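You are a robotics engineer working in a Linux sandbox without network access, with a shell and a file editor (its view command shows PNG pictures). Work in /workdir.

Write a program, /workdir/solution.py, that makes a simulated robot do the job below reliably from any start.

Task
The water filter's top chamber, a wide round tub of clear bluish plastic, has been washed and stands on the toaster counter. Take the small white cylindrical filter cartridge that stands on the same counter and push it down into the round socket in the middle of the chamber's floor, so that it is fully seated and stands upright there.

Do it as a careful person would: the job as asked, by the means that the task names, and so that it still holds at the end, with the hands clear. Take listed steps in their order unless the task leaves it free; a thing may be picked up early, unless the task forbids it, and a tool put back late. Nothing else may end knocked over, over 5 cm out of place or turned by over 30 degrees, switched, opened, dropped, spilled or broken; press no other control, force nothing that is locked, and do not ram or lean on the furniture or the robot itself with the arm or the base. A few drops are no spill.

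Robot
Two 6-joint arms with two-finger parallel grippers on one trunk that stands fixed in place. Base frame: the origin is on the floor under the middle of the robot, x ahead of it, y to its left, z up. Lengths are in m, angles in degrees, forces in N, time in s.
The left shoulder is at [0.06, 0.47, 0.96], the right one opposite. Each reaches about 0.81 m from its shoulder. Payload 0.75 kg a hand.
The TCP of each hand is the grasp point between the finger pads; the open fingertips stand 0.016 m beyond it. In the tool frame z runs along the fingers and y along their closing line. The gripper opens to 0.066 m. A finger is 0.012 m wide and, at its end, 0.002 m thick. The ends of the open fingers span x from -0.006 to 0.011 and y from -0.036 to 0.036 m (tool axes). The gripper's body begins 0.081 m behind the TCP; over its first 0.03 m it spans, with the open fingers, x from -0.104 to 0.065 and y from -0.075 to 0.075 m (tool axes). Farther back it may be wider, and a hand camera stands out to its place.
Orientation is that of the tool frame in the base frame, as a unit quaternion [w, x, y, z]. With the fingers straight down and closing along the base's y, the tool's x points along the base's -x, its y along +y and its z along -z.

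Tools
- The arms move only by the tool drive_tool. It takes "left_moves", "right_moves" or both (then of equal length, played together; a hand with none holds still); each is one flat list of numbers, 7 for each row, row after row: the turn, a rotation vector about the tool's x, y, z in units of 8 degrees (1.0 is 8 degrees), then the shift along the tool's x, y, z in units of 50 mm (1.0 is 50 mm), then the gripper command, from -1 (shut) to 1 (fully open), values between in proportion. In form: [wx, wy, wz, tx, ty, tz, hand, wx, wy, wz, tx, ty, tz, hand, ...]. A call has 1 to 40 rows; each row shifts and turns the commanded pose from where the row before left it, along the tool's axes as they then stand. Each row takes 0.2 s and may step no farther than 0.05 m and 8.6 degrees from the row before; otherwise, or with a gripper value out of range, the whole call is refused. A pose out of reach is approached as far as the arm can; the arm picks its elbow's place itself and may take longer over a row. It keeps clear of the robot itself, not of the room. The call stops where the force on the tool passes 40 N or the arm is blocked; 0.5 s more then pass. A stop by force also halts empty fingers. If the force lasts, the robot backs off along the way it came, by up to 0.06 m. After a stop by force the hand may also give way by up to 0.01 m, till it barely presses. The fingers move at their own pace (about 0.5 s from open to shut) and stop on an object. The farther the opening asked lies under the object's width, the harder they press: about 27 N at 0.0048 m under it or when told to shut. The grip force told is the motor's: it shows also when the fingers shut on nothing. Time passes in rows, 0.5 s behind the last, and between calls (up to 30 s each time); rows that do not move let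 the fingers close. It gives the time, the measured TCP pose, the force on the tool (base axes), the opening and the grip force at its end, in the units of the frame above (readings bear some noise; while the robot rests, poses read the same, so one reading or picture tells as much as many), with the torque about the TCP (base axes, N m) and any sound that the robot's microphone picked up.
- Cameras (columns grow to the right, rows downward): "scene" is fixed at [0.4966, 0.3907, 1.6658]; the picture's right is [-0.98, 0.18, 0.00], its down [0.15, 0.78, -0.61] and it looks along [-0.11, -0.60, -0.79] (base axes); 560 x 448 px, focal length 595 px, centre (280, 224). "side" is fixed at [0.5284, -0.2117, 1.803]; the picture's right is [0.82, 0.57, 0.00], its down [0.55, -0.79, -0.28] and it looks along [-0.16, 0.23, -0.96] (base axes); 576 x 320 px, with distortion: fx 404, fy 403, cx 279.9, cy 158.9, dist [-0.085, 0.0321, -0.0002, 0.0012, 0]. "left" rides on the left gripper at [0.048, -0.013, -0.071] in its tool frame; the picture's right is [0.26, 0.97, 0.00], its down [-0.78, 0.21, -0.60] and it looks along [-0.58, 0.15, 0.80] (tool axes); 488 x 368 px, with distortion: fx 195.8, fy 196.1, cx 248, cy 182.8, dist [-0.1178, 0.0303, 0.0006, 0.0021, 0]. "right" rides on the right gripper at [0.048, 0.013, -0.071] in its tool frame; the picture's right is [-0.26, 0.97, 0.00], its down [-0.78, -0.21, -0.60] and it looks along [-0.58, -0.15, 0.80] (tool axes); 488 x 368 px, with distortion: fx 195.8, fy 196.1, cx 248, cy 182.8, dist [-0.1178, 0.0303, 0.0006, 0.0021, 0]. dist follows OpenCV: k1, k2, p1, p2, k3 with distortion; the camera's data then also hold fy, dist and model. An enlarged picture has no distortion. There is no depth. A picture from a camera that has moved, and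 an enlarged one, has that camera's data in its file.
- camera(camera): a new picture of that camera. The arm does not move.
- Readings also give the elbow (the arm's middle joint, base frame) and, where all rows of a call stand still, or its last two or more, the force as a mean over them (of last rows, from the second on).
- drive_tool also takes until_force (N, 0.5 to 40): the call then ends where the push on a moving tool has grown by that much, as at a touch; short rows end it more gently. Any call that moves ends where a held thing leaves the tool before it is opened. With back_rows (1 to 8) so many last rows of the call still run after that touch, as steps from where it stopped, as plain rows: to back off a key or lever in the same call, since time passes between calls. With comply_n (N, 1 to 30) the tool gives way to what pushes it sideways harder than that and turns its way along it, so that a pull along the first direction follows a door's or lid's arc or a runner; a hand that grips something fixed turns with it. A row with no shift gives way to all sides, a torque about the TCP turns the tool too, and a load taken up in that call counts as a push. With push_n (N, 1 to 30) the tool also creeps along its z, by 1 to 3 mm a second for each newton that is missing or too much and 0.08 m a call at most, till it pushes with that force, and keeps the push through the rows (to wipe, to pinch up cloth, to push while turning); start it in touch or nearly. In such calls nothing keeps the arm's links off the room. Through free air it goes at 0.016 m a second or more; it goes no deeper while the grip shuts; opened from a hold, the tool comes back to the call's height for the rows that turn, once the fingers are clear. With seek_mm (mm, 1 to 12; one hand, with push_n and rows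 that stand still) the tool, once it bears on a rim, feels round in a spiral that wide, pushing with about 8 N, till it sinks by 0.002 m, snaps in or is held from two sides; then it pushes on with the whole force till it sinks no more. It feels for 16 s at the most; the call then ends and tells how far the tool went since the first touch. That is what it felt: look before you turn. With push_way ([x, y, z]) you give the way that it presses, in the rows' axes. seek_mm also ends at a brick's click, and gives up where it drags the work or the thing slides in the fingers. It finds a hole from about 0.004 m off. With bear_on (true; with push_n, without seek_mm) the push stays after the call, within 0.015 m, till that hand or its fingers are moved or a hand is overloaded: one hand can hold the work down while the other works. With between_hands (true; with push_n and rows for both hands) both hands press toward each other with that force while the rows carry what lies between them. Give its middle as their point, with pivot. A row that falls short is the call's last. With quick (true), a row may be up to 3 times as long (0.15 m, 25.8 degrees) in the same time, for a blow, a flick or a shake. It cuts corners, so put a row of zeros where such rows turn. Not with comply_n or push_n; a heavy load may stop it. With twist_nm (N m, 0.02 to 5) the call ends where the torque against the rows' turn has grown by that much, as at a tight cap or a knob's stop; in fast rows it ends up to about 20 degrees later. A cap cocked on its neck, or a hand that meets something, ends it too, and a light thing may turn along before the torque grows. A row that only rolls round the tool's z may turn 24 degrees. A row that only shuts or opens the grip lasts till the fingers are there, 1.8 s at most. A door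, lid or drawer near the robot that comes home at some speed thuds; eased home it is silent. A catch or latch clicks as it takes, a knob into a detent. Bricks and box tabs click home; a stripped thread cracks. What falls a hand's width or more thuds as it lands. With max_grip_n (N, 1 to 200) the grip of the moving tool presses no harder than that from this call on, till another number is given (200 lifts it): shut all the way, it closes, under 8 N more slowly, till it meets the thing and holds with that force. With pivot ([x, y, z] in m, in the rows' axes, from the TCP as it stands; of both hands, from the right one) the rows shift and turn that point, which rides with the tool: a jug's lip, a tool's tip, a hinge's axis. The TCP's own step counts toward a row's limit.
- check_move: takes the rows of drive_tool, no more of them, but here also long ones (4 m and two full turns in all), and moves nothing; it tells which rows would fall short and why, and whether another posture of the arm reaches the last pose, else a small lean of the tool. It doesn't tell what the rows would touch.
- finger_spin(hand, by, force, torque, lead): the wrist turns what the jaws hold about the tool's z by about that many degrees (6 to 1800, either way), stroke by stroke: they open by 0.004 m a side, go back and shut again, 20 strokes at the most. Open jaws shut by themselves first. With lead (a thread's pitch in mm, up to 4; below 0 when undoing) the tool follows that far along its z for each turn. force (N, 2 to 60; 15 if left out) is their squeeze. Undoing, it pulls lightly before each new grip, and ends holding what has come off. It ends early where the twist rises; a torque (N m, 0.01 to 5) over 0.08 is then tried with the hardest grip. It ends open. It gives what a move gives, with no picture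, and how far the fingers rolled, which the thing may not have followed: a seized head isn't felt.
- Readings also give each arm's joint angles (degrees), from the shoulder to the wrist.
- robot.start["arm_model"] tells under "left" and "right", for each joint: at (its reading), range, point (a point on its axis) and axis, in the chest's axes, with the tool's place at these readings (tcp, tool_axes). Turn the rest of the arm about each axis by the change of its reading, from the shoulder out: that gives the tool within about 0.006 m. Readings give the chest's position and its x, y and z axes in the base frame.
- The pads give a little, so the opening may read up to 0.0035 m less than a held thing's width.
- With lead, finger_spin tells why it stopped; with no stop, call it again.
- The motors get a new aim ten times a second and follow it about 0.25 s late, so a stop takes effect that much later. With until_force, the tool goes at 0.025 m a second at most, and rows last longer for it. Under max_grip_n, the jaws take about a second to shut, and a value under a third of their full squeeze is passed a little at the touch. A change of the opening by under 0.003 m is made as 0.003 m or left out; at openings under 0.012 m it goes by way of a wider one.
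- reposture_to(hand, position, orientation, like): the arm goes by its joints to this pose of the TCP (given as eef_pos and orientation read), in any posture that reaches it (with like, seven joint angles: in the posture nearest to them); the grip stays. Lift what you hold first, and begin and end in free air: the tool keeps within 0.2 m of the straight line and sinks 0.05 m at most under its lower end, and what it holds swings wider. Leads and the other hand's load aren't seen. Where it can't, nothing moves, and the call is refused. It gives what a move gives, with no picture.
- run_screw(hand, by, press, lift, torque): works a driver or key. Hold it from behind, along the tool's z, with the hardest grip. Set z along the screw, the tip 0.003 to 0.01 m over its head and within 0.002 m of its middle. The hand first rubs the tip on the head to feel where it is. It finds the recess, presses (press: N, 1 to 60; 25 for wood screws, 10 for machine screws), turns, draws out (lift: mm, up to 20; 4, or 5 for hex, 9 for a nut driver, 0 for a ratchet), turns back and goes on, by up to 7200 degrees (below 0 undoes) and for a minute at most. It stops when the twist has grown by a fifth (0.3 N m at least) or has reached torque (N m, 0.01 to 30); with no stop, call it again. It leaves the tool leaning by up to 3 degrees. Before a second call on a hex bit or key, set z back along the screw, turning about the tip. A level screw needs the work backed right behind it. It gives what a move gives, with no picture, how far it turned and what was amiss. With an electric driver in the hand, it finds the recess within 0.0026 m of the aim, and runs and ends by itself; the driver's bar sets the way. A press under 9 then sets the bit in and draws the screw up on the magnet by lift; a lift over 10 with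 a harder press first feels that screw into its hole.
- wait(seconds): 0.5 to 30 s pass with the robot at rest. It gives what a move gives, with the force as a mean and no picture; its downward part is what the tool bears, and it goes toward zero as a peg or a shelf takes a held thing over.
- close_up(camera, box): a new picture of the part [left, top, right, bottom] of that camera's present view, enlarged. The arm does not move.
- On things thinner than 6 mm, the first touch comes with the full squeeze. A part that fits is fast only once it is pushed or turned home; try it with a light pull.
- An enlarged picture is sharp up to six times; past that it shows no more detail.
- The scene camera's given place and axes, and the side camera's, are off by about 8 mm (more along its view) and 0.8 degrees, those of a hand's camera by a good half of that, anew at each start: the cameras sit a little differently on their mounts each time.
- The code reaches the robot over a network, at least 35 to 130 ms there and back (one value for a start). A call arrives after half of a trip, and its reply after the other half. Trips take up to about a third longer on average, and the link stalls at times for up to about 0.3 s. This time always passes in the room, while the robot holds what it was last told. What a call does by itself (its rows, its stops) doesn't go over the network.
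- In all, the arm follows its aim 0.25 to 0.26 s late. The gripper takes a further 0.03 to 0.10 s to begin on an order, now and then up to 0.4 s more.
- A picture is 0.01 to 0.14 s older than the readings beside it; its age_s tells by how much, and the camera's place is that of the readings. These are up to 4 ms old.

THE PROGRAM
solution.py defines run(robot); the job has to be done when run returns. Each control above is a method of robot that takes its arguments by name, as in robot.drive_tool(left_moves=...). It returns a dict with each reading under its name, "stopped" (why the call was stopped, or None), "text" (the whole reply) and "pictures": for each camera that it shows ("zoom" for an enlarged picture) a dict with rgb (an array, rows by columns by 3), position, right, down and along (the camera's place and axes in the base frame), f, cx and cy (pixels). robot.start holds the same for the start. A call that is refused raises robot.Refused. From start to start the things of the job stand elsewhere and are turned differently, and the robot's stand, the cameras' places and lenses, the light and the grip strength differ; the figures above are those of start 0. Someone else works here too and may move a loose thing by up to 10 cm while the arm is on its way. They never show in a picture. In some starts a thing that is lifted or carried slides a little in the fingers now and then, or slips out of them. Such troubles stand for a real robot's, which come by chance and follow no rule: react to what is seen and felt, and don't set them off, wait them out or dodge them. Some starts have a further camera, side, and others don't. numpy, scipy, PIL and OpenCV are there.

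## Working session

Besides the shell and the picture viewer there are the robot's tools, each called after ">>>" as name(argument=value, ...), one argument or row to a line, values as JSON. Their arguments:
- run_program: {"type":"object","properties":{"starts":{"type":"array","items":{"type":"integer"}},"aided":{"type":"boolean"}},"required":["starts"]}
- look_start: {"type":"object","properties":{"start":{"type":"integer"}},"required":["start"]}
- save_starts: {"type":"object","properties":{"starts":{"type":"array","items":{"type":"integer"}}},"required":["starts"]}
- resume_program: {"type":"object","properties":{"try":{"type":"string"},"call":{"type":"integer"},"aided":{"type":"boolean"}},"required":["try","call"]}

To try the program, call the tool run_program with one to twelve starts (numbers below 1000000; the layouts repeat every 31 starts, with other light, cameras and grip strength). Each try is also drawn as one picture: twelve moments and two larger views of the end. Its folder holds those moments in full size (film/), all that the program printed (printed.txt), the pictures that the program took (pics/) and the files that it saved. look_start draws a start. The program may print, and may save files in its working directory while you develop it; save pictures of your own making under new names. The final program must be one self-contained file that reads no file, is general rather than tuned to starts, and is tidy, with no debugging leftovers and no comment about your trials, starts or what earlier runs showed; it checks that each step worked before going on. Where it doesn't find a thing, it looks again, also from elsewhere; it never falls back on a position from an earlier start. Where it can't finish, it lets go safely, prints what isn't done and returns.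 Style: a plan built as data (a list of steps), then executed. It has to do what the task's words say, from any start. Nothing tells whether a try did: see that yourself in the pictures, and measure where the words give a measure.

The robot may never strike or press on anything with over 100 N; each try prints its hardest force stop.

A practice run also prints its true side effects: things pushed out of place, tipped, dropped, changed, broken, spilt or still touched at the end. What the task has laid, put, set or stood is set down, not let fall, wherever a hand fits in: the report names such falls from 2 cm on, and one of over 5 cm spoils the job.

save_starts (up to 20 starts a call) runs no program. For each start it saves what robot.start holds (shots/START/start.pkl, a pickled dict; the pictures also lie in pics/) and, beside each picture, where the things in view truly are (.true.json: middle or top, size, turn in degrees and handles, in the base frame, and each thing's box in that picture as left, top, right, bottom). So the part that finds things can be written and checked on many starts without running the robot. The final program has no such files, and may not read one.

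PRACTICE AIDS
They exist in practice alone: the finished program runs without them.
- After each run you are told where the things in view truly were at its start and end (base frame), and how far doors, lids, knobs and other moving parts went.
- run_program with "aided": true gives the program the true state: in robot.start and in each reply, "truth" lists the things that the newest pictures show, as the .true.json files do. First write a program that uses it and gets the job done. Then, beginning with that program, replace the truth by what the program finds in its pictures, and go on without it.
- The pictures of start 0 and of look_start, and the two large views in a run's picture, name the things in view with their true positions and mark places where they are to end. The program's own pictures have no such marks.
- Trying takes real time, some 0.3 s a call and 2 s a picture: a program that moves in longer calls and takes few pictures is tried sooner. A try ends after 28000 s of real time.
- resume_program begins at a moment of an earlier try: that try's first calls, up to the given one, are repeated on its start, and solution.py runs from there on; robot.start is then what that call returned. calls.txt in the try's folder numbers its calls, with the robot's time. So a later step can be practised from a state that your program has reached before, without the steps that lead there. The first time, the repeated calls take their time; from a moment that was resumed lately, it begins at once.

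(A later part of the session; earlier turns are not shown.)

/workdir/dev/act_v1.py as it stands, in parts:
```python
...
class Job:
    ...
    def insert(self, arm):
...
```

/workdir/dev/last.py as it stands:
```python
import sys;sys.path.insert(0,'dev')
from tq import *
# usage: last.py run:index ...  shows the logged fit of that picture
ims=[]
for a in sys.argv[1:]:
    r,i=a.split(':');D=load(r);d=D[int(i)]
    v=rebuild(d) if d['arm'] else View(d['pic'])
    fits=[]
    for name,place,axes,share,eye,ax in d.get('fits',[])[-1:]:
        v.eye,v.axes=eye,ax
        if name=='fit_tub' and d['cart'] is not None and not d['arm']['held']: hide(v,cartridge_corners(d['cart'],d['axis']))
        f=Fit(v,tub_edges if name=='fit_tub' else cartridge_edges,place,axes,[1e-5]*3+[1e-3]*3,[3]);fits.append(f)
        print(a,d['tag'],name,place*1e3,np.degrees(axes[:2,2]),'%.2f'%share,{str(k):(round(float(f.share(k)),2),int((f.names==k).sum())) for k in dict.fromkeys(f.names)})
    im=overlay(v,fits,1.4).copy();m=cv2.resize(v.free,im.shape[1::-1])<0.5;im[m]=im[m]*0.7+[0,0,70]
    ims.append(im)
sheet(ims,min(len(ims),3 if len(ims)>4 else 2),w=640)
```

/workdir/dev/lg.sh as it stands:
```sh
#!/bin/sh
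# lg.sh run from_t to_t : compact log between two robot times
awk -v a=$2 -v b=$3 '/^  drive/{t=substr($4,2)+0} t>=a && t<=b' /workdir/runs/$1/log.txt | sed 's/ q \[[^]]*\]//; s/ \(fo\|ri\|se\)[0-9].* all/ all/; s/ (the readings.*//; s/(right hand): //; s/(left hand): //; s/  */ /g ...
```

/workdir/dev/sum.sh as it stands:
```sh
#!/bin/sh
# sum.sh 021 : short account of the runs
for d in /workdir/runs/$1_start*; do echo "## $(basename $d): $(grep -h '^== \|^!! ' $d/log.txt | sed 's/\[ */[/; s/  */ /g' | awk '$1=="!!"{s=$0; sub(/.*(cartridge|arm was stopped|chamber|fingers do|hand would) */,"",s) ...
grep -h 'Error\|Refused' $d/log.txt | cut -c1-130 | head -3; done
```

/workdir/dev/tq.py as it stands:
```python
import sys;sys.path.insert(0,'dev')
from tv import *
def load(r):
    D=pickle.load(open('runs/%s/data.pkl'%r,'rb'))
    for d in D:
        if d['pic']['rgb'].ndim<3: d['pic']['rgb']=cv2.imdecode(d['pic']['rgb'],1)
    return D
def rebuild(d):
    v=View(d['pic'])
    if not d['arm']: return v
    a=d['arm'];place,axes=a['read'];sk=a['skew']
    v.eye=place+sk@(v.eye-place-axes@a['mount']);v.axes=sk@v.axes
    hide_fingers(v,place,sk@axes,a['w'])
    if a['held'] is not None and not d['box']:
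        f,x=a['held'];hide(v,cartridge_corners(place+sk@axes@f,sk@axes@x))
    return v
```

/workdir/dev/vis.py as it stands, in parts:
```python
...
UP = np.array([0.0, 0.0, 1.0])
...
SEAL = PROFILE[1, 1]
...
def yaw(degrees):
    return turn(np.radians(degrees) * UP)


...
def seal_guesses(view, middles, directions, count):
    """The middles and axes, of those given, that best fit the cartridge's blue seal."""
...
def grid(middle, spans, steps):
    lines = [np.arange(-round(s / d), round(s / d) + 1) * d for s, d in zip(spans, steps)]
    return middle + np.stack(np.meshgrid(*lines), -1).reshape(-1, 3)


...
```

>>> run_program(
  starts=[40,42,50,36,44,46],
  aided=true,
)

```text
start 40: the program ran to its end; ended at 134 s after 121 calls; force stops 0; side effects: none; picture: runs/027_start40/film.png
truly, at the start (base frame, m): new filter cartridge middle [0.588, -0.188, 0.947], turned 149.0 degrees; filter cartridge socket top [0.61, 0.01, 0.918], turned 180.0 degrees; microwave popcorn button middle [0.63, 0.377, 1.045], slid to -0.0 (shut 0.0, open 0.002); microwave one minute button middle [0.63, 0.377, 1.021], slid to -0.0 (shut 0.0, open 0.002); microwave potato button middle [0.63, 0.351, 1.045], slid to -0.0 (shut 0.0, open 0.002); microwave two minute button middle [0.63, 0.351, 1.021], slid to -0.0 (shut 0.0, open 0.002); microwave four minute button middle [0.63, 0.377, 0.998], slid to -0.0 (shut 0.0, open 0.002); microwave five minute button middle [0.63, 0.351, 0.998], slid to -0.0 (shut 0.0, open 0.002); microwave plus ten seconds button middle [0.63, 0.377, 0.974], slid to -0.0 (shut 0.0, open 0.002); microwave plus thirty seconds button middle [0.63, 0.351, 0.974], slid to -0.0 (shut 0.0, open 0.002); microwave door middle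 [0.642, 0.594, 0.995], turned to 0.0 degrees (shut 0.0, open 92.0); microwave stop button middle [0.63, 0.377, 0.946], slid to -0.0 (shut 0.0, open 0.002); microwave door release button middle [0.63, 0.351, 0.895], slid to -0.0 (shut 0.0, open 0.002)
truly, at the end (base frame, m): new filter cartridge middle [0.608, 0.011, 0.955], turned 172.0 degrees; filter cartridge socket top [0.608, 0.012, 0.918], turned 180.0 degrees; microwave door middle [0.642, 0.594, 0.995], turned to 0.0 degrees (shut 0.0, open 92.0)
truly, parts that move: microwave popcorn button slides from 0 (shut) to 2 (open) mm: -0 at the start, -0 to -0 on the way, -0 at the end; microwave one minute button slides from 0 (shut) to 2 (open) mm: -0 at the start, -0 to -0 on the way, -0 at the end; microwave potato button slides from 0 (shut) to 2 (open) mm: -0 at the start, -0 to -0 on the way, -0 at the end; microwave two minute button slides from 0 (shut) to 2 (open) mm: -0 at the start, -0 to -0 on the way, -0 at the end; microwave four minute button slides from 0 (shut) to 2 (open) mm: -0 at the start, -0 to -0 on the way, -0 at the end; microwave five minute button slides from 0 (shut) to 2 (open) mm: -0 at the start, -0 to -0 on the way, -0 at the end; microwave plus ten seconds button slides from 0 (shut) to 2 (open) mm: -0 at the start, -0 to -0 on the way, -0 at the end; microwave plus thirty seconds button slides from 0 (shut) to 2 (open) mm: -0 at the start, -0 to -0 on the way, -0 at the end
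Done: the cartridge is pressed home and stands upright in the socket.

start 42: the program ran to its end; ended at 138 s after 121 calls; force stops 0; side effects: none; picture: runs/027_start42/film.png
truly, at the start (base frame, m): new filter cartridge middle [0.555, -0.151, 0.947], turned 78.0 degrees; filter cartridge socket top [0.61, 0.01, 0.918], turned 180.0 degrees; filter top chamber middle [0.61, 0.01, 0.955], turned 180.0 degrees; microwave drink button middle [0.63, 0.325, 1.045], slid to -0.0 (shut 0.0, open 0.002); microwave three minute button middle [0.63, 0.325, 1.021], slid to -0.0 (shut 0.0, open 0.002); microwave six minute button middle [0.63, 0.325, 0.998], slid to -0.0 (shut 0.0, open 0.002)
truly, at the end (base frame, m): new filter cartridge middle [0.612, 0.008, 0.955], turned 105.0 degrees; filter cartridge socket top [0.61, 0.01, 0.918], turned -180.0 degrees; microwave popcorn button middle [0.63, 0.377, 1.045], slid to -0.0 (shut 0.0, open 0.002); microwave potato button middle [0.63, 0.351, 1.045], slid to -0.0 (shut 0.0, open 0.002); microwave one minute button middle [0.63, 0.377, 1.021], slid to -0.0 (shut 0.0, open 0.002); microwave drink button middle [0.63, 0.325, 1.045], slid to -0.0 (shut 0.0, open 0.002); microwave two minute button middle [0.63, 0.351, 1.021], slid to -0.0 (shut 0.0, open 0.002); microwave four minute button middle [0.63, 0.377, 0.998], slid to -0.0 (shut 0.0, open 0.002); microwave three minute button middle [0.63, 0.325, 1.021], slid to -0.0 (shut 0.0, open 0.002); microwave five minute button middle [0.63, 0.351, 0.998], slid to -0.0 (shut 0.0, open 0.002); microwave plus ten seconds button middle [0.63, 0.377, 0.974], slid to -0.0 (shut 0.0, open 0.002); microwave six minute button middle [0.63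, 0.325, 0.998], slid to -0.0 (shut 0.0, open 0.002); microwave plus thirty seconds button middle [0.63, 0.351, 0.974], slid to -0.0 (shut 0.0, open 0.002); microwave plus sixty seconds button middle [0.63, 0.325, 0.974], slid to -0.0 (shut 0.0, open 0.002); microwave stop button middle [0.63, 0.377, 0.946], slid to -0.0 (shut 0.0, open 0.002); microwave door middle [0.642, 0.594, 0.995], turned to 0.0 degrees (shut 0.0, open 92.0)
truly, parts that move: microwave drink button slides from 0 (shut) to 2 (open) mm: -0 at the start, -0 to -0 on the way, -0 at the end; microwave three minute button slides from 0 (shut) to 2 (open) mm: -0 at the start, -0 to -0 on the way, -0 at the end; microwave six minute button slides from 0 (shut) to 2 (open) mm: -0 at the start, -0 to -0 on the way, -0 at the end; microwave popcorn button slides from 0 (shut) to 2 (open) mm: -0 at the start, -0 to -0 on the way, -0 at the end; microwave potato button slides from 0 (shut) to 2 (open) mm: -0 at the start, -0 to -0 on the way, -0 at the end; microwave one minute button slides from 0 (shut) to 2 (open) mm: -0 at the start, -0 to -0 on the way, -0 at the end; microwave two minute button slides from 0 (shut) to 2 (open) mm: -0 at the start, -0 to -0 on the way, -0 at the end; microwave four minute button slides from 0 (shut) to 2 (open) mm: -0 at the start, -0 to -0 on the way, -0 at the end
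Done: the cartridge is pressed home and stands upright in the socket.

start 50: the program ran to its end; ended at 319 s after 247 calls; force stops 0; side effects: none; picture: runs/027_start50/film.png
truly, at the start (base frame, m): new filter cartridge middle [0.545, -0.174, 0.947], turned 137.0 degrees; filter cartridge socket top [0.61, 0.01, 0.918], turned 180.0 degrees; filter top chamber middle [0.61, 0.01, 0.955], turned 180.0 degrees; microwave drink button middle [0.63, 0.325, 1.045], slid to -0.0 (shut 0.0, open 0.002); microwave three minute button middle [0.63, 0.325, 1.021], slid to -0.0 (shut 0.0, open 0.002); microwave six minute button middle [0.63, 0.325, 0.998], slid to -0.0 (shut 0.0, open 0.002); microwave potato button middle [0.63, 0.351, 1.045], slid to -0.0 (shut 0.0, open 0.002)
truly, at the end (base frame, m): new filter cartridge middle [0.614, 0.006, 0.955], turned -121.0 degrees; filter cartridge socket top [0.613, 0.007, 0.918], turned -180.0 degrees; microwave popcorn button middle [0.63, 0.377, 1.045], slid to -0.0 (shut 0.0, open 0.002); microwave potato button middle [0.63, 0.351, 1.045], slid to -0.0 (shut 0.0, open 0.002); microwave drink button middle [0.63, 0.325, 1.045], slid to -0.0 (shut 0.0, open 0.002); microwave door middle [0.642, 0.594, 0.995], turned to 0.0 degrees (shut 0.0, open 92.0)
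truly, parts that move: microwave drink button slides from 0 (shut) to 2 (open) mm: -0 at the start, -0 to -0 on the way, -0 at the end; microwave three minute button slides from 0 (shut) to 2 (open) mm: -0 at the start, -0 to -0 on the way, -0 at the end; microwave six minute button slides from 0 (shut) to 2 (open) mm: -0 at the start, -0 to -0 on the way, -0 at the end; microwave potato button slides from 0 (shut) to 2 (open) mm: -0 at the start, -0 to -0 on the way, -0 at the end; microwave popcorn button slides from 0 (shut) to 2 (open) mm: -0 at the start, -0 to -0 on the way, -0 at the end; microwave one minute button slides from 0 (shut) to 2 (open) mm: -0 at the start, -0 to -0 on the way, -0 at the end; microwave two minute button slides from 0 (shut) to 2 (open) mm: -0 at the start, -0 to -0 on the way, -0 at the end; microwave four minute button slides from 0 (shut) to 2 (open) mm: -0 at the start, -0 to -0 on the way, -0 at the end
Setback: the left arm was stopped: stopped in row 8 (left hand): the held thing left the tool; the commanded pose is now the measured one.
Done: the cartridge is pressed home and stands upright in the socket.

start 36: the program ran to its end; ended at 264 s after 226 calls; force stops 0; side effects: none; picture: runs/027_start36/film.png
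truly, at the start (base frame, m): new filter cartridge middle [0.681, -0.155, 0.947], turned -147.0 degrees; filter cartridge socket top [0.66, 0.11, 0.918], turned 180.0 degrees; filter top chamber middle [0.66, 0.11, 0.955], turned 180.0 degrees
truly, at the end (base frame, m): new filter cartridge middle [0.66, 0.11, 0.955], turned -93.0 degrees; filter cartridge socket top [0.66, 0.11, 0.918], turned 180.0 degrees
truly, parts that move: microwave four minute button slides from 0 (shut) to 2 (open) mm: -0 at the start, -0 to -0 on the way, -0 at the end; microwave two minute button slides from 0 (shut) to 2 (open) mm: -0 at the start, -0 to -0 on the way, -0 at the end; microwave three minute button slides from 0 (shut) to 2 (open) mm: -0 at the start, -0 to -0 on the way, -0 at the end; microwave five minute button slides from 0 (shut) to 2 (open) mm: -0 at the start, -0 to -0 on the way, -0 at the end; microwave six minute button slides from 0 (shut) to 2 (open) mm: -0 at the start, -0 to -0 on the way, -0 at the end; microwave plus thirty seconds button slides from 0 (shut) to 2 (open) mm: -0 at the start, -0 to -0 on the way, -0 at the end; microwave plus ten seconds button slides from 0 (shut) to 2 (open) mm: -0 at the start, -0 to -0 on the way, -0 at the end; microwave plus sixty seconds button slides from 0 (shut) to 2 (open) mm: -0 at the start, -0 to -0 on the way, -0 at the end
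Setback: the cartridge cannot be taken as planned.
Setback: the fingers have missed the knob.
Done: the cartridge is pressed home and stands upright in the socket.

start 44: the program ran to its end; ended at 86 s after 85 calls; force stops 0; side effects: none; picture: runs/027_start44/film.png
truly, at the start (base frame, m): new filter cartridge middle [0.641, -0.192, 0.947], turned 25.0 degrees; filter cartridge socket top [0.51, -0.04, 0.918], turned 180.0 degrees; microwave door middle [0.542, 0.544, 0.995], turned to 0.0 degrees (shut 0.0, open 92.0); microwave drink button middle [0.53, 0.275, 1.045], slid to -0.0 (shut 0.0, open 0.002); filter top chamber middle [0.51, -0.04, 0.955], turned 180.0 degrees; microwave door release button middle [0.53, 0.301, 0.895], slid to -0.0 (shut 0.0, open 0.002)
truly, at the end (base frame, m): new filter cartridge middle [0.512, -0.041, 0.955], turned 43.0 degrees; filter cartridge socket top [0.511, -0.039, 0.918], turned 180.0 degrees; microwave door middle [0.542, 0.544, 0.995], turned to 0.0 degrees (shut 0.0, open 92.0); microwave drink button middle [0.53, 0.275, 1.045], slid to -0.0 (shut 0.0, open 0.002); microwave door release button middle [0.53, 0.301, 0.895], slid to -0.0 (shut 0.0, open 0.002)
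truly, parts that move: microwave door turns from 0 (shut) to 92 (open) degrees: 0 at the start, 0 to 0 on the way, 0 at the end; microwave drink button slides from 0 (shut) to 2 (open) mm: -0 at the start, -0 to -0 on the way, -0 at the end; microwave door release button slides from 0 (shut) to 2 (open) mm: -0 at the start, -0 to -0 on the way, -0 at the end; toaster cancel button slides from 0 (shut) to 2 (open) mm: -0 at the start, -0 to -0 on the way, -0 at the end; toaster shade dial turns from 0 (shut) to 200 (open) degrees: 100 at the start, 100 to 100 on the way, 100 at the end; cutlery drawer slides from 0 (shut) to 417 (open) mm: 0 at the start, 0 to 0 on the way, 0 at the end; microwave plus ten seconds button slides from 0 (shut) to 2 (open) mm: -0 at the start, -0 to -0 on the way, -0 at the end; microwave five minute button slides from 0 (shut) to 2 (open) mm: -0 at the start, -0 to -0 on the way, -0 at the end
Done: the cartridge is pressed home and stands upright in the socket.

start 46: the program ran to its end; ended at 78 s after 76 calls; force stops 0; side effects: none; picture: runs/027_start46/film.png
truly, at the start (base frame, m): new filter cartridge middle [0.498, -0.314, 0.947], turned -52.0 degrees; filter cartridge socket top [0.51, -0.04, 0.918], turned 180.0 degrees; microwave door middle [0.542, 0.544, 0.995], turned to 0.0 degrees (shut 0.0, open 92.0); microwave popcorn button middle [0.53, 0.327, 1.045], slid to -0.0 (shut 0.0, open 0.002); microwave door release button middle [0.53, 0.301, 0.895], slid to -0.0 (shut 0.0, open 0.002); microwave middle [0.713, 0.506, 0.99], turned -90.0 degrees; filter top chamber middle [0.51, -0.04, 0.955], turned 180.0 degrees; toaster shade dial middle [0.647, 0.152, 0.96], turned to 100.0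 degrees (shut 0.0, open 200.0)
truly, at the end (base frame, m): new filter cartridge middle [0.507, -0.042, 0.955], turned -32.0 degrees; filter cartridge socket top [0.507, -0.042, 0.918], turned -180.0 degrees; microwave door middle [0.542, 0.544, 0.995], turned to 0.0 degrees (shut 0.0, open 92.0); microwave popcorn button middle [0.53, 0.327, 1.045], slid to -0.0 (shut 0.0, open 0.002); microwave door release button middle [0.53, 0.301, 0.895], slid to -0.0 (shut 0.0, open 0.002); microwave middle [0.713, 0.506, 0.99], turned -90.0 degrees; toaster shade dial middle [0.647, 0.152, 0.96], turned to 100.0 degrees (shut 0.0, open 200.0)
truly, parts that move: microwave door turns from 0 (shut) to 92 (open) degrees: 0 at the start, 0 to 0 on the way, 0 at the end; microwave popcorn button slides from 0 (shut) to 2 (open) mm: -0 at the start, -0 to -0 on the way, -0 at the end; microwave door release button slides from 0 (shut) to 2 (open) mm: -0 at the start, -0 to -0 on the way, -0 at the end; toaster shade dial turns from 0 (shut) to 200 (open) degrees: 100 at the start, 100 to 100 on the way, 100 at the end; microwave four minute button slides from 0 (shut) to 2 (open) mm: -0 at the start, -0 to -0 on the way, -0 at the end; microwave plus ten seconds button slides from 0 (shut) to 2 (open) mm: -0 at the start, -0 to -0 on the way, -0 at the end; microwave five minute button slides from 0 (shut) to 2 (open) mm: -0 at the start, -0 to -0 on the way, -0 at the end; microwave three minute button slides from 0 (shut) to 2 (open) mm: -0 at the start, -0 to -0 on the way, -0 at the end
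Done: the cartridge is pressed home and stands upright in the socket.
```

```bash
cd /workdir; dev/sum.sh 027; dev/lg.sh 027_start36 60 270 | grep -v '^ drive' | cut -c1-170 | sed -n 1,75p
```

```text
## 027_start36: {r 21 h35} fetchin lift carry put_d !(cannot be taken as) {r 37 h35} fetchin lift carry put_d {l 33 h40} socket_ lift lift IN {l 13 h67} !(!! SETBACK /hold_k) {l 14 h67} PRESS  t=260.4
## 027_start40: {r 28 h35} fetchin lift carry put_d {l 30 h44} socket_ lift lift IN {l 13 h67} PRESS  t=130.5
## 027_start42: {r 29 h35} fetchin lift carry put_d {l 29 h40} socket_ lift lift IN {l 13 h67} PRESS  t=134.0
## 027_start44: {r 13 h35} socket_ lift lift IN {r 13 h67} PRESS  t=82.0
## 027_start46: {r 21 h35} socket_ lift lift IN {r 13 h67} PRESS  t=73.9
## 027_start50: {r 21 h35} fetchin lift carry put_d {l 25 h42} socket_ lift !(held thing left th) {r 268 h35} standin lift stand put_d {r 29 h35} fetchin lift carry put_d {l 29 h42} socket_ lift lift IN {l 13 h67} PRESS  t=315.1
== done withdraw t 60.9 right
 fingers [-9.7 0.1 10.9] 1.00
see_tub [666.7 108.9 912.1] [-0.1 -1.8] #23 all0.86 TRUE [660. 110. 955.]
== done sight_tub t 76.8 left
see_cart [567.4 4.4 918.4] [-2.6 1.8] [-0.1 -1.8] #24 all0.79 TRUE c [565. 3. 947.] tilt 0 c-k [ -95. -107. 0.]
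see_cart [561. 8. 912.5] [0.3 0. ] [1.7 0.8] #25 all0.79 TRUE c [565. 3. 947.] tilt 0 c-k [ -95. -107. 0.]
see_cart [593.2 -58.1 911.1] [-0.2 0.8] [1.7 0.5] #28 all0.87 TRUE c [594. -64. 947.] tilt 0 c-k [ -66. -174. 0.]
!! SETBACK /pick the cartridge cannot be taken as planned
room [666.7 108.9 912.1] [586.3 -42.9 910. ]
see_tub [662.6 111.3 911.1] [2.5 1. ] #31 all0.92 TRUE [660. 110. 955.]
== done sight_tub t 99.9 right
see_cart [592.7 -65.7 918.7] [-2.3 -0.9] [2.5 1. ] #32 all0.77 TRUE c [594. -64. 947.] tilt 0 c-k [ -66. -174. 0.]
== done survey t 101.8
see_cart [591.2 -64.5 917.6] [-1. -0.2] [2.5 1. ] #33 all0.80 TRUE c [594. -64. 947.] tilt 0 c-k [ -66. -174. 0.]
see_cart [590.1 -64.8 914. ] [0.3 0. ] [2.3 1.9] #34 all0.80 TRUE c [594. -64. 947.] tilt 0 c-k [ -66. -174. 0.]
see_cart [591.9 -65.1 913.7] [0.3 0. ] [2.4 1.6] #35 all0.84 TRUE c [594. -64. 947.] tilt 0 c-k [ -66. -174. 0.]
see_cart [593.6 -65.1 912.7] [0.3 0.1] [2.4 1.3] #36 all0.87 TRUE c [594. -64. 947.] tilt 0 c-k [ -66. -174. 0.]
see_cart [593.9 -64.6 912.3] [ 0. -0.1] [2.6 1. ] #37 all0.86 TRUE c [594. -64. 947.] tilt 0 c-k [ -66. -174. 0.]
see_cart [593.6 -64.7 912.4] [ 0. -0.1] [2.6 1. ] #38 all0.85 TRUE c [594. -64. 947.] tilt 0 c-k [ -66. -174. 0.]
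see_cart [594. -64.7 912. ] [-0. -0.1] [2.6 1. ] #39 all0.82 TRUE c [594. -64. 947.] tilt 0 c-k [ -66. -174. 0.]
see_cart [594. -64.7 912. ] [-0. -0.1] [2.6 1. ] #40 all0.82 TRUE c [594. -64. 947.] tilt 0 c-k [ -66. -174. 0.]
see_cart [593.9 -64.8 912.4] [ 0.1 -0.2] [2.6 1. ] #41 all0.84 TRUE c [594. -64. 947.] tilt 0 c-k [ -66. -174. 0.]
held h33.3 [0.2 0.2 0.2] lean 45.6 roll 1.2 #42 all0.84 n117 TRUE c [594. -67. 948.] tilt 0 c-k [ -66. -177. 1.]
== grasp right [ 37.1 -27.8 36.7] h35
== done pick t 120.7 right fetching_grasp
held h32.1 [ 0.1 -0.2 0.1] lean 45.6 roll 1.2 #43 all0.83 n114 TRUE c [595. -66. 969.] tilt 1 c-k [ -65. -176. 22.]
== done lift t 123.1 right 0.022
held h33.4 [ 0.1 -0. 0.1] lean 45.9 roll 1.2 #44 all0.82 n114 TRUE c [577. -38. 971.] tilt 1 c-k [ -83. -148. 24.]
held h33.3 [-0.1 -0.5 -0.1] lean 45.8 roll 1.2 #45 all0.86 n118 TRUE c [ 560. -1. 1002.] tilt 2 c-k [-100. -111. 55.]
== done carry_low t 127.0 right [0.6 0. 0.9]
held h33.3 [-0.1 -0.5 -0.2] lean 45.7 roll 1.2 #46 all0.85 n117 TRUE c [ 560. -1. 1002.] tilt 2 c-k [-100. -111. 55.]
held h33.0 [-0.1 -0.4 -0.1] lean 45.7 roll 1.0 #47 all0.87 n118 TRUE c [561. 1. 980.] tilt 1 c-k [ -99. -109. 33.]
held h33.6 [-0.1 -0.8 -0.1] lean 45.7 roll 1.1 #48 all0.86 n118 TRUE c [562. 2. 959.] tilt 1 c-k [ -98. -108. 12.]
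== done let_go t 137.0 right
== done put_down t 137.0 right
== done withdraw t 144.6 right
see_tub [668.5 114.4 912.4] [ 1.6 -2.2] #49 all0.93 TRUE [660. 110. 955.]
== done sight_tub t 151.2 left
see_cart [565.5 8.8 919.5] [-3.1 0.1] [ 1.6 -2.2] #50 all0.81 TRUE c [562. 2. 947.] tilt 0 c-k [ -98. -108. 0.]
see_cart [557.9 7. 913.1] [0.1 0.2] [1.7 0.9] #51 all0.78 TRUE c [562. 2. 947.] tilt 0 c-k [ -98. -108. 0.]
see_cart [560.1 6.1 912. ] [ 0.3 -0.1] [1.9 0.7] #52 all0.77 TRUE c [562. 2. 947.] tilt 0 c-k [ -98. -108. 0.]
see_cart [560.8 5.2 911.4] [ 0.3 -0.1] [1.8 0.5] #53 all0.84 TRUE c [562. 2. 947.] tilt 0 c-k [ -98. -108. 0.]
see_cart [561.2 4.7 910.7] [ 0.4 -0.2] [1.8 0.2] #54 all0.84 TRUE c [562. 2. 947.] tilt 0 c-k [ -98. -108. 0.]
see_cart [561. 4.9 910.7] [ 0.4 -0.3] [1.8 0.2] #55 all0.83 TRUE c [562. 2. 947.] tilt 0 c-k [ -98. -108. 0.]
see_cart [561.4 4.8 910.7] [-0. -0.1] [1.8 0.2] #56 all0.86 TRUE c [562. 2. 947.] tilt 0 c-k [ -98. -108. 0.]
see_cart [561.4 4.9 910.7] [ 0. -0.] [1.8 0.2] #57 all0.82 TRUE c [562. 2. 947.] tilt 0 c-k [ -98. -108. 0.]
see_cart [561.5 4.7 910.7] [ 0.1 -0. ] [1.8 0.2] #58 all0.85 TRUE c [562. 2. 947.] tilt 0 c-k [ -98. -108. 0.]
see_cart [561.7 4. 910.8] [-0. 0.] [1.8 0.2] #59 all0.85 TRUE c [562. 2. 947.] tilt 0 c-k [ -98. -108. 0.]
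see_cart [561.7 4.8 910.8] [ 0.1 -0.2] [1.8 0.2] #60 all0.87 TRUE c [562. 2. 947.] tilt 0 c-k [ -98. -108. 0.]
held h38.6 [-0.3 1.1 -0.4] lean 50.1 roll 0.2 #61 all0.88 n128 TRUE c [563. 2. 949.] tilt 0 c-k [ -97. -108. 2.]
== grasp left [33.3 27.5 41.8] h40
== done pick t 172.5 left socket_grasp
held h38.7 [-0.3 1.1 -0.4] lean 49.9 roll 0.3 #62 all0.88 n133 TRUE c [563. 1. 965.] tilt 1 c-k [ -97. -109. 18.]
== done lift t 174.7 left 0.022
held h38.3 [-0.3 1.3 -0.3] lean 50.0 roll 0.2 #63 all0.90 n129 TRUE c [ 568. -3. 1071.] tilt 10 c-k [ -92. -113. 124.]
== done lift t 177.6 left 0.125
held h39.0 [-0.3 1.4 -0.3] lean 49.9 roll 0.4 #64 all0.89 n131 TRUE c [ 542. 153. 1113.] tilt 1 c-k [-118. 43. 166.]
see_tub [664.2 114.9 909.5] [ 1.4 -1.9] #65 all0.99 TRUE [660. 110. 955.]
== done carry_to_tub t 180.7 left
held h38.6 [-0.4 1.3 -0.4] lean 50.0 roll 0.3 #66 all0.86 n132 TRUE c [ 602. 137. 1079.] tilt 1 c-k [-58. 27. 132.]
track foot [-60.8 24.9 133.4] tub [662.1 112.9 907.6] [ 1.4 -1.9] gap 77.7 #67 all0.94 TRUE c [ 602. 137. 1079.] tilt 1 c-k [-58. 27. 132.]
held h38.7 [-0.3 1.5 -0.4] lean 50.1 roll 0.4 #68 all0.90 n132 TRUE c [ 644. 115. 1024.] tilt 1 c-k [-16. 5. 77.]
track foot [-17.8 5.5 79.3] tub [660.8 111.8 906.8] [ 1.4 -1.9] gap 39.3 #69 all0.96 TRUE c [ 644. 115. 1024.] tilt 1 c-k [-16. 5. 77.]
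held h38.7 [-0.4 1.3 -0.4] lean 49.9 roll 0.2 #70 all0.89 n133 TRUE c [ 663. 109. 1000.] tilt 2 c-k [ 3. -1. 53.]
track foot [ 1.7 -0.1 55.2] tub [660.1 111.4 907. ] [ 1.4 -1.9] gap 31.3 #71 all0.94 TRUE c [ 663. 109. 1000.] tilt 2 c-k [ 3. -1. 53.]
held h38.7 [-0.5 1.3 -0.5] lean 50.0 roll 0.3 #72 all0.89 n131 TRUE c [664. 110. 988.] tilt 2 c-k [ 4. 0. 41.]
track foot [ 2.7 0.2 42.6] tub [660. 111.3 907.2] [ 1.4 -1.9] gap 21.1 #73 all0.89 TRUE c [664. 110. 988.] tilt 2 c-k [ 4. 0. 41.]
== done enter_tub t 190.5 left
held h39.0 [-0.3 0.8 -0.3] lean 50.0 roll 0.2 #74 all0.92 n132 TRUE c [663. 109. 977.] tilt 3 c-k [ 3. -1. 30.]
track foot [ 1.2 -0.9 31.6] tub [659.7 111.6 907. ] [ 1.4 -1.9] gap 10.5 #75 all0.97 TRUE c [663. 109. 976.] tilt 3 c-k [ 3. -1. 29.]
held h38.7 [-0.3 1.4 -0.4] lean 50.0 roll 0.3 #76 all0.89 n132 TRUE c [660. 109. 963.] tilt 5 c-k [ 0. -1. 16.]
track foot [-2.7 -0.5 18.5] tub [659.3 112. 907.1] [ 1.4 -1.9] gap -4.2 #77 all0.93 TRUE c [660. 109. 963.] tilt 5 c-k [ 0. -1. 16.]
== done lower_into_socket t 194.3 left
== done let_go t 196.0 left
track foot None tub [660.2 111.3 908.1] [ 1.4 -1.9] gap 25.8 #78 all0.95 TRUE c [658. 109. 955.] tilt 0 c-k [-2. -1. 8.]
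```

```bash
cd /workdir; dev/lg.sh 027_start36 194 262 | cut -c1-150 | sed -n 1,60p
```

```text
 drive l n3 t194.3 [652.5 111.1 965.5] [13. 10.6 45.2] D574 F [-27.5, 19.0, -4.9] w41.5 
held h38.7 [-0.3 1.4 -0.4] lean 50.0 roll 0.3 #76 all0.89 n132 TRUE c [660. 109. 963.] tilt 5 c-k [ 0. -1. 16.]
track foot [-2.7 -0.5 18.5] tub [659.3 112. 907.1] [ 1.4 -1.9] gap -4.2 #77 all0.93 TRUE c [660. 109. 963.] tilt 5 c-k [ 0. -1. 16.]
== done lower_into_socket t 194.3 left
 drive l n2 t196.0 [652.8 111. 965.9] [13.1 10.8 45.1] D574 F [-21.3, 15.3, -3.4] w58.6 
== done let_go t 196.0 left
 drive l n4 t197.4 [654.6 114.8 971.3] [12.8 10.6 44.9] D576 F [-9.5, 6.5, -8.3] w58.6 
 drive l n3 t198.7 [654.9 114.3 986.9] [13.2 11.2 46. ] D577 F [-2.0, 1.8, -9.0] w58.6 
 drive l n1 t199.6 [654.3 112.4 996.9] [13.3 10.7 46.9] D578 F [9.7, -7.7, -4.6] w58.6 
track foot None tub [660.2 111.3 908.1] [ 1.4 -1.9] gap 25.8 #78 all0.95 TRUE c [658. 109. 955.] tilt 0 c-k [-2. -1. 8.]
see_cart [658.7 110.5 918.8] [-1.3 0.2] [ 1.4 -1.9] #79 all0.86 TRUE c [658. 109. 955.] tilt 0 c-k [-2. -1. 8.]
 drive l n2 t201.4 [654.3 113. 990.7] [13.1 10.9 47.3] D575 F [29.5, -19.5, 2.8] w58.6 
see_cart [658.5 110.6 918.5] [-1.3 0.2] [ 1.4 -1.9] #80 all0.82 TRUE c [658. 109. 955.] tilt 0 c-k [-2. -1. 8.]
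 drive l n1 t202.9 [653.2 112.9 989.6] [13.2 10.8 47.2] D574 F [23.4, -16.6, 0.4] w58.6 
see_cart [658.6 110.6 918.1] [-1.2 0.3] [ 1.4 -1.9] #81 all0.86 TRUE c [658. 109. 955.] tilt 0 c-k [-2. -1. 8.]
 drive l n1 t204.3 [652.9 113.1 989.5] [13.2 10.9 47.1] D574 F [24.8, -16.4, 2.4] w58.6 
see_cart [658.7 110.6 918.2] [-1.3 0.2] [ 1.4 -1.9] #82 all0.85 TRUE c [658. 109. 955.] tilt 0 c-k [-2. -1. 8.]
 drive l n1 t205.7 [651.1 113.6 989.4] [13.3 11.2 46.3] D574 F [-9.2, 7.3, -6.3] w58.6 
see_cart [658.6 110.2 918.7] [-1.5 0.4] [ 1.4 -1.9] #83 all0.76 TRUE c [658. 109. 955.] tilt 0 c-k [-2. -1. 8.]
 drive l n1 t207.1 [652.7 112. 997. ] [13.5 11.2 47.3] D576 F [-12.2, 8.2, -2.7] w58.6 
see_cart [658.7 110.7 918.8] [-1.2 0.2] [ 1.4 -1.9] #84 all0.88 TRUE c [658. 109. 955.] tilt 0 c-k [-2. -1. 8.]
 drive l n2 t208.8 [654.4 110.1 998.4] [13.4 10.9 48.1] D576 F [6.7, -6.2, 7.0] w58.6 
see_cart [658. 110.7 918.8] [-1. 0.2] [ 1.4 -1.9] #85 all0.85 TRUE c [658. 109. 955.] tilt 0 c-k [-2. -1. 8.]
 drive l n2 t210.5 [652. 113.2 983.3] [13.2 11.1 46.1] D574 F [-21.2, 14.8, -4.3] w58.6 
see_cart [658.2 110.4 918. ] [-1.1 0.3] [ 1.4 -1.9] #86 all0.78 TRUE c [658. 109. 955.] tilt 0 c-k [-2. -1. 8.]
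 drive l n2 t212.8 [652.7 112.8 983.8] [13.1 11.2 46.3] D575 F [-3.9, 3.2, 3.0] w42.0 
held h63.9 [0.6 1.5 0.6] lean 46.6 roll -0.7 #87 all0.83 n129 TRUE c [659. 111. 956.] tilt 1 c-k [-1. 1. 9.]
== grasp left [13.2 11. 46.7] h67
!! SETBACK /hold_knob the fingers have missed the knob
 drive l n2 t214.4 [652.7 112.8 983.6] [13.3 11.3 46.3] D575 F [-4.2, 2.2, 1.2] w58.0 
== done let_go t 214.4 left
 drive l n6 t216.2 [ 653.7 112.4 1002.9] [13.3 11.3 48.6] D574 F [4.6, -3.2, -6.8] w58.0 
 drive l n4 t217.7 [ 653.8 113.7 1033.6] [14. 11.7 50.9] D577 F [-2.2, 2.9, -9.3] w58.0 
 drive l n8 t219.9 [ 623.4 133.5 1106.1] [14.1 11.5 52.2] D570 F [24.8, -17.3, 7.3] w58.0 
 drive l n2 t221.1 [ 618.2 134.2 1092.5] [14. 11.8 50.9] D563 F [25.4, -18.0, 8.1] w58.0 
 drive l n2 t222.3 [ 617. 134.3 1092.7] [13.8 11.8 50.6] D563 F [4.4, -3.7, -4.0] w66.1 
== done withdraw t 222.3 left
room [660.2 111.3 908.1] [649.4 128.3 910. ]
 drive l n5 t225.2 [ 498.4 163. 1150.5] [17.5 17.4 56.2] D480 F [14.0, -11.7, 8.0] w66.1 
see_tub [667. 115.4 911.1] [ 1.5 -2.2] #90 all0.91 TRUE [660. 110. 955.]
== done sight_tub t 225.2 left
 drive l n1 t226.4 [ 485.4 174. 1141.9] [17.4 17.3 55.6] D464 F [12.2, -12.2, 6.1] w66.1 
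see_cart [658.1 119.5 928.6] [-1.4 -0.2] [ 1.5 -2.2] #91 all0.88 TRUE c [658. 110. 955.] tilt 0 c-k [-2. 0. 8.]
== done survey t 226.4
 drive l n30 t233.7 [ 657.4 122.7 1006. ] [13.3 10.9 50.1] D570 F [-25.9, 17.3, -5.7] w66.1 
 drive l n2 t234.7 [663.8 119.5 999.1] [13.2 11.7 48.8] D578 F [-27.1, 18.8, -6.2] w66.1 
track foot None tub [660.9 111.1 907.2] [ 1.5 -2.2] gap 25.3 #92 all0.97 TRUE c [658. 110. 955.] tilt 0 c-k [-2. 0. 8.]
see_cart [660. 111.1 918.6] [-1.6 0.5] [ 1.5 -2.2] #93 all0.82 TRUE c [658. 110. 955.] tilt 0 c-k [-2. 0. 8.]
 drive l n3 t236.7 [655.7 111.4 977.5] [13.5 12. 48.1] D571 F [18.5, -12.2, 5.0] w66.1 
see_cart [658.8 112. 918. ] [-1.3 -0.1] [ 1.5 -2.2] #94 all0.82 TRUE c [658. 110. 955.] tilt 0 c-k [-2. 0. 8.]
 drive l n2 t238.4 [652.4 112.1 971.2] [13.7 11.9 47.3] D569 F [28.7, -19.3, 2.2] w66.1 
see_cart [658.3 112.3 918.2] [-1.2 -0.3] [ 1.5 -2.2] #95 all0.87 TRUE c [658. 110. 955.] tilt 0 c-k [-2. 0. 8.]
 drive l n2 t240.1 [651.1 112.9 984.8] [13.9 11.9 48.4] D568 F [16.2, -11.6, -2.2] w66.1 
see_cart [659. 112.4 918.3] [-1.5 -0.2] [ 1.5 -2.2] #96 all0.82 TRUE c [658. 110. 955.] tilt 0 c-k [-2. 0. 8.]
 drive l n1 t241.5 [652.3 114.8 987.3] [13.7 11.7 48.4] D569 F [-3.1, 1.9, -6.2] w66.1 
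see_cart [659.4 112.1 918.9] [-1.4 -0.1] [ 1.5 -2.2] #97 all0.81 TRUE c [658. 110. 955.] tilt 0 c-k [-2. 0. 8.]
 drive l n2 t243.4 [653. 115.4 990. ] [13.6 11.7 48.6] D569 F [-4.8, 4.1, -0.6] w21.7 
held h67.4 [-1.2 -0. -1.4] lean 49.8 roll 0.0 #97 all0.81 n140 TRUE c [659. 113. 956.] tilt 1 c-k [-1. 3. 9.]
== grasp left [13.6 11.7 48.6] h67
== done hold_knob t 243.4 left
```

```bash
cd /workdir; dev/lg.sh 026_start14 215 600 | grep -v '^ drive' | grep -v '^see_cart\|^see_tub\|^room\|sight_tub\|withdraw' | cut -c1-150 | head -60
```

```text
== done survey t 242.7
held h35.5 [ 1. -1.1 -1.1] lean 133.8 roll -0.5 #120 all1.00 n47 TRUE c [540. -80. 931.] tilt 88 c-k [ -70. -240. -16.]
== grasp right [305.3 36.7 26. ] h35
== done pick t 266.8 right turning_grasp
!! SETBACK /lift/see_held the cartridge is not seen in the fingers
held h35.5 [ 1. -1.1 -1.1] lean 133.8 roll -0.5 #122 all0.77 n13 TRUE c [540. -75. 958.] tilt 86 c-k [ -70. -235. 11.]
held h35.5 [ 1. -1.1 -1.1] lean 133.8 roll -0.5 #123 all0.75 n12 TRUE c [540. -75. 952.] tilt 86 c-k [ -70. -235. 5.]
held h35.5 [ 1. -1.1 -1.1] lean 133.8 roll -0.5 #124 all0.65 n40 TRUE c [540. -76. 935.] tilt 86 c-k [ -70. -236. -12.]
== done let_go t 289.4 right
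== done put_down t 289.4 right
== done survey t 407.2
held h36.5 [ 1.1 -1.3 -1.2] lean 133.5 roll -0.8 #193 all0.94 n48 TRUE c [546. -77. 931.] tilt 88 c-k [ -64. -237. -16.]
== grasp right [307.8 35.6 27.6] h35
== done pick t 430.6 right turning_grasp
!! SETBACK /lift the right arm was stopped: stopped in row 2 the held thing left the tool; the commanded pose is now the measured one
== done survey t 550.6
held h37.6 [ 1.8 -1.1 -1.9] lean 134.4 roll -0.3 #262 all1.00 n47 TRUE c [546. -72. 931.] tilt 88 c-k [ -64. -232. -16.]
== grasp right [309. 35. 28.3] h35
== done pick t 573.9 right turning_grasp
!! SETBACK /lift/see_held the cartridge is not seen in the fingers
held h37.6 [ 1.8 -1.1 -1.9] lean 134.4 roll -0.3 #264 all0.88 n57 TRUE c [546. -70. 947.] tilt 87 c-k [ -64. -230. 0.]
held h47.1 [ 3.2 -2.3 -5.7] lean 119.3 roll 0.7 #265 all0.76 n59 TRUE c [546. -69. 946.] tilt 86 c-k [ -64. -229. -1.]
held h47.2 [ 3.1 -2. -5.6] lean 118.8 roll 0.4 #266 all0.66 n62 TRUE c [547. -68. 940.] tilt 86 c-k [ -63. -228. -7.]
== done let_go t 596.1 right
== done put_down t 596.1 right
```

```bash
cd /workdir; python3 dev/last.py 026_start14:59 026_start14:60 026_start14:61 026_start14:120 026_start14:121 026_start14:263 2>&1 | cut -c1-260
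```

```text
026_start14:59 /survey/see_cartridge fit_cartridge [ 492.4 -109.8  930. ] [22.5 52.7] 0.37 {'foot': (0.4, 42), 'seal': (0.21, 19), 'shoulder': (0.0, 1), 'knob': (0.7, 20), 'side': (0.35, 20)}
026_start14:61 /survey/see_cartridge fit_cartridge [547.6 -40.3 880.1] [ 1.4 -1.4] 0.28 {'foot': (0.62, 21), 'seal': (0.3, 23), 'shoulder': (0.29, 14), 'neck': (0.3, 27), 'knob': (0.31, 42), 'side': (0.32, 22)}
026_start14:120 /pick/close_on/see_held fit_cartridge [ 542.9 -118.4  928. ] [-3.5 57.2] 1.00 {'seal': (1.0, 16), 'shoulder': (0.1, 1), 'knob': (1.0, 20), 'side': (1.0, 10)}
026_start14:121 /lift/see_held fit_cartridge [ 553.5 -127.3 1007.1] [-9.8 45.7] 0.75 {'seal': (0.42, 12)}
026_start14:263 /lift/see_held fit_cartridge [ 558.1 -125.3  995.2] [-8.6 50.2] 0.82 {'seal': (0.6, 8), 'knob': (0.6, 9)}
```

View /workdir/m.png

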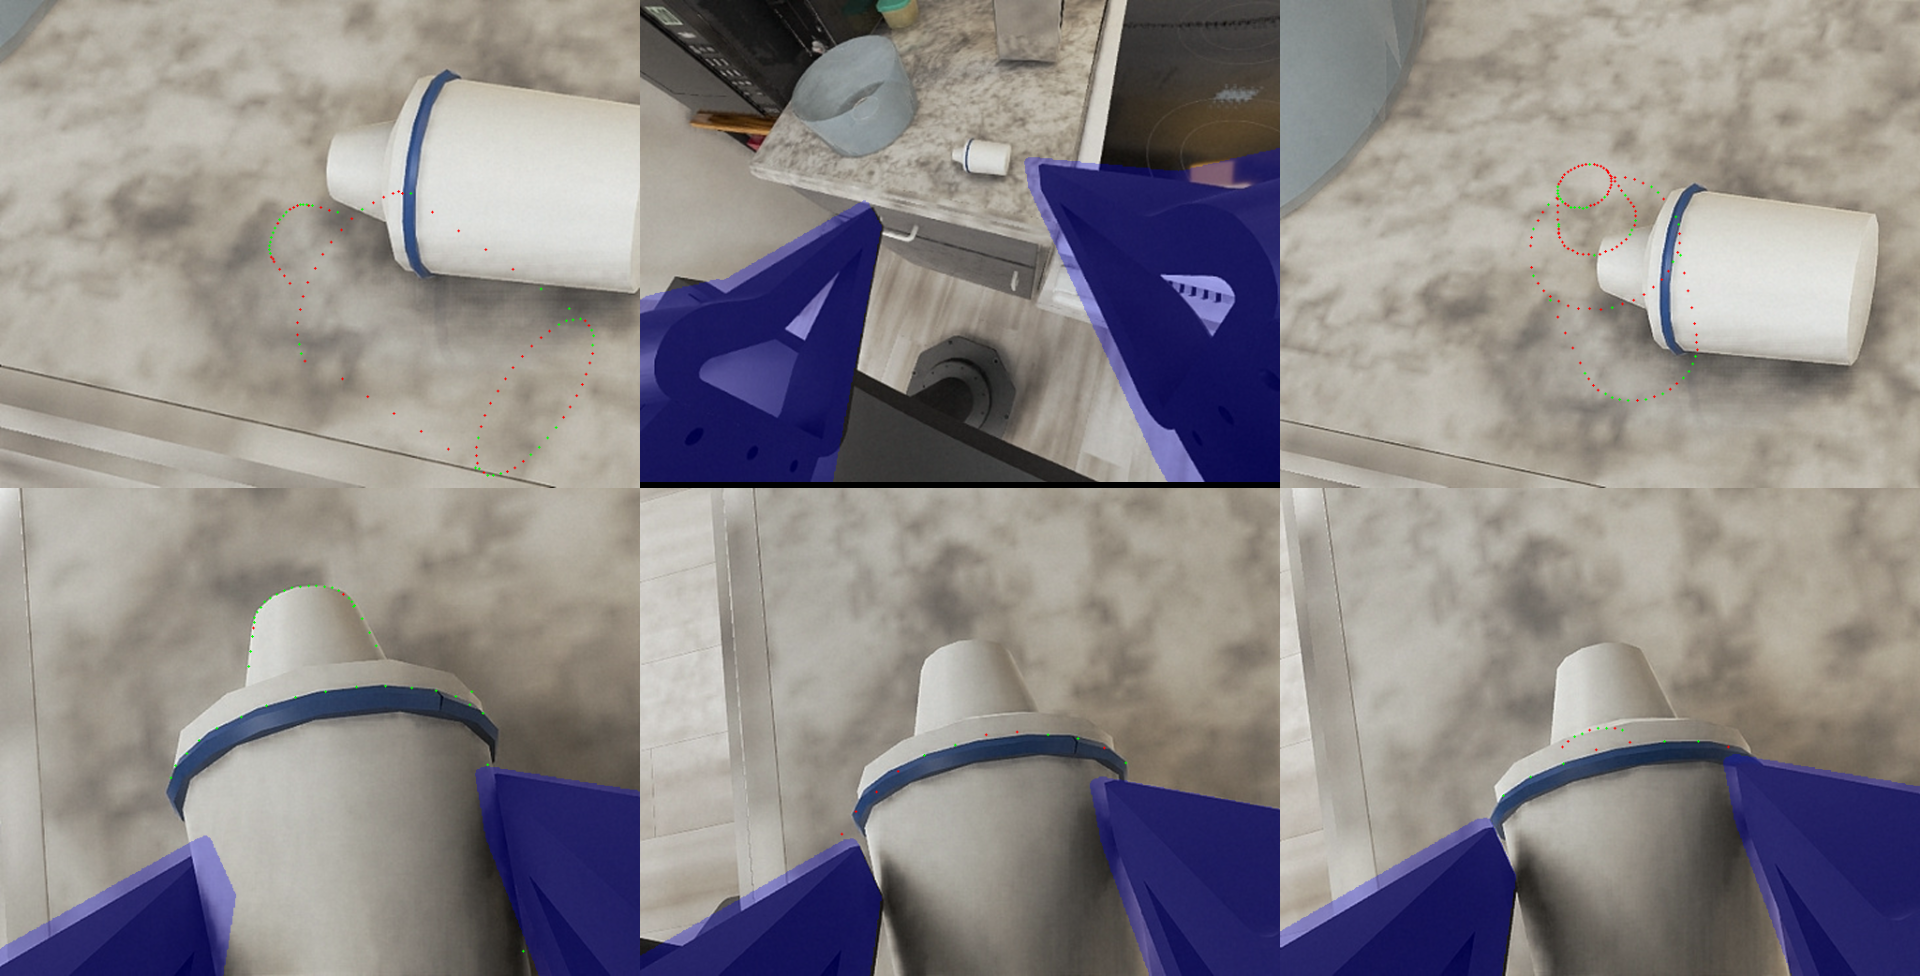

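```bash
cd /workdir; cat dev/tv.py | head -30; cat > dev/t3.py <<'E'
import sys;sys.path.insert(0,'dev')
from tq import *
import time
D=load('026_start14')
for i in range(59,69):
    d=D[i]; print(i,d['box'],[(np.round(f[1]*1e3),round(f[3],2)) for f in d.get('fits',[])])
v=rebuild(D[60])
places=grid(np.r_[0.519,-0.094,0.9064],[0.16,0.16,0],[0.002]*3)
L=np.array([0.999,0,0.035])
for h,dirs in ((SEAL,[UP]),(0.022,[yaw(a)@L for a in range(0,180,15)])):
    print([(np.round(s*1e3),round(np.degrees(np.arctan2(a[1],a[0])))) for s,a in seal_guesses(v,places+h*UP,dirs,4)])
print([t for t in D[60]['truth'] if 'cartridge' in t['name']][0])
E
python3 dev/t3.py
```

```text
import sys,pickle,time;sys.path.insert(0,'dev')
from vis import *
from base import truth,quat
np.set_printoptions(precision=1,suppress=True,linewidth=200)
def overlay(view,fits,k=2,crop=None):
    im=cv2.resize(view.rgb,None,fx=k,fy=k,interpolation=cv2.INTER_CUBIC)
    for f in fits:
        e,found,n,st,sh,err=f.debug
        uv=(view.project(f.place+e.points@f.axes.T)+0.5)*k
        for q,s,h in zip(uv,sh,(np.abs(err)<1.2)&(st>0.012)):
            if s: cv2.circle(im,(int(q[0]),int(q[1])),1,(0,255,0) if h else (255,0,0),-1)
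    if crop:
        c=uv.mean(0).astype(int);im=np.pad(im,((crop,crop),(crop,crop),(0,0)));c=np.clip(c,0,[im.shape[1]-2*crop,im.shape[0]-2*crop]);im=im[c[1]:c[1]+2*crop,c[0]:c[0]+2*crop]
    return im
def sheet(ims,cols,out='m.png',w=None):
    if w: ims=[cv2.resize(i,(w,int(w*i.shape[0]/i.shape[1])),interpolation=cv2.INTER_AREA) for i in ims]
    H=max(i.shape[0] for i in ims);W=max(i.shape[1] for i in ims);ims=[np.pad(i,((0,H-i.shape[0]),(0,W-i.shape[1]),(0,0))) for i in ims]
    while len(ims)%cols: ims.append(ims[0]*0)
    cv2.imwrite(out,np.vstack([np.hstack(ims[i:i+cols]) for i in range(0,len(ims),cols)])[...,::-1])
if __name__=='__main__':
    ims=[]
    for s in (0,2,6,13):
        D=pickle.load(open('runs/011_start%d/data.pkl'%s,'rb'))
        for x in D['shots']:
            if x['tag'] not in ('far','near','close','at'): continue
            v=View(x['pic']);c=np.array(truth(x,'new filter cartridge')['centre']);c[2]=0.91;t=time.time()
            g=seal_guesses(v,grid(c,[0.04,0.04,0.018],[0.002,0.002,0.006]))
            f=fit_cartridge(v,g[0][1])
            print(s,x['tag'],'zoom' if x['box'] else '    ',['%.2f'%a for a,b in g],(g[0][1]-c)*1e3,(f.place+0.05*f.up-c-0.05*UP)*1e3,np.degrees(f.up[:2]),'%.2f %.2f %.2f %.2f'%(f.share(),f.share('seal'),f.share('knob'),time.time()-t))
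            if x['box']: ims.append(overlay(v,[f],2,180 ))
59 [199, 97, 280, 159] [(array([ 492., -110.,  930.]), np.float64(0.37))]
60 None []
61 [190, 79, 288, 153] [(array([548., -40., 880.]), np.float64(0.28))]
62 [212, 82, 315, 159] [(array([501., -62., 922.]), np.float64(0.38))]
63 [186, 92, 290, 171] [(array([520., -49., 888.]), np.float64(0.4))]
64 [198, 67, 291, 137] [(array([553., -53., 904.]), np.float64(0.32))]
65 [217, 78, 306, 145] [(array([ 539., -107.,  912.]), np.float64(0.39))]
66 [198, 84, 288, 151] [(array([565., -94., 951.]), np.float64(0.33))]
67 [204, 72, 289, 137] [(array([581., -88., 927.]), np.float64(0.37))]
68 [216, 91, 310, 162] [(array([ 535., -114.,  922.]), np.float64(0.41))]
[(array([525., -54., 957.]), 0), (array([525., -96., 957.]), 0), (array([495., -64., 957.]), 0), (array([555., -54., 957.]), 0)]
[(array([559., -78., 928.]), 45), (array([543., -48., 928.]), 150), (array([573., -40., 928.]), 150), (array([529., -90., 928.]), 15)]
{'name': 'new filter cartridge', 'centre': [0.539, -0.08, 0.931], 'size': [0.044, 0.044, 0.075], 'yaw': 2.0, 'tilt': 88, 'foot_top_z': [0.899, 0.964]}
```

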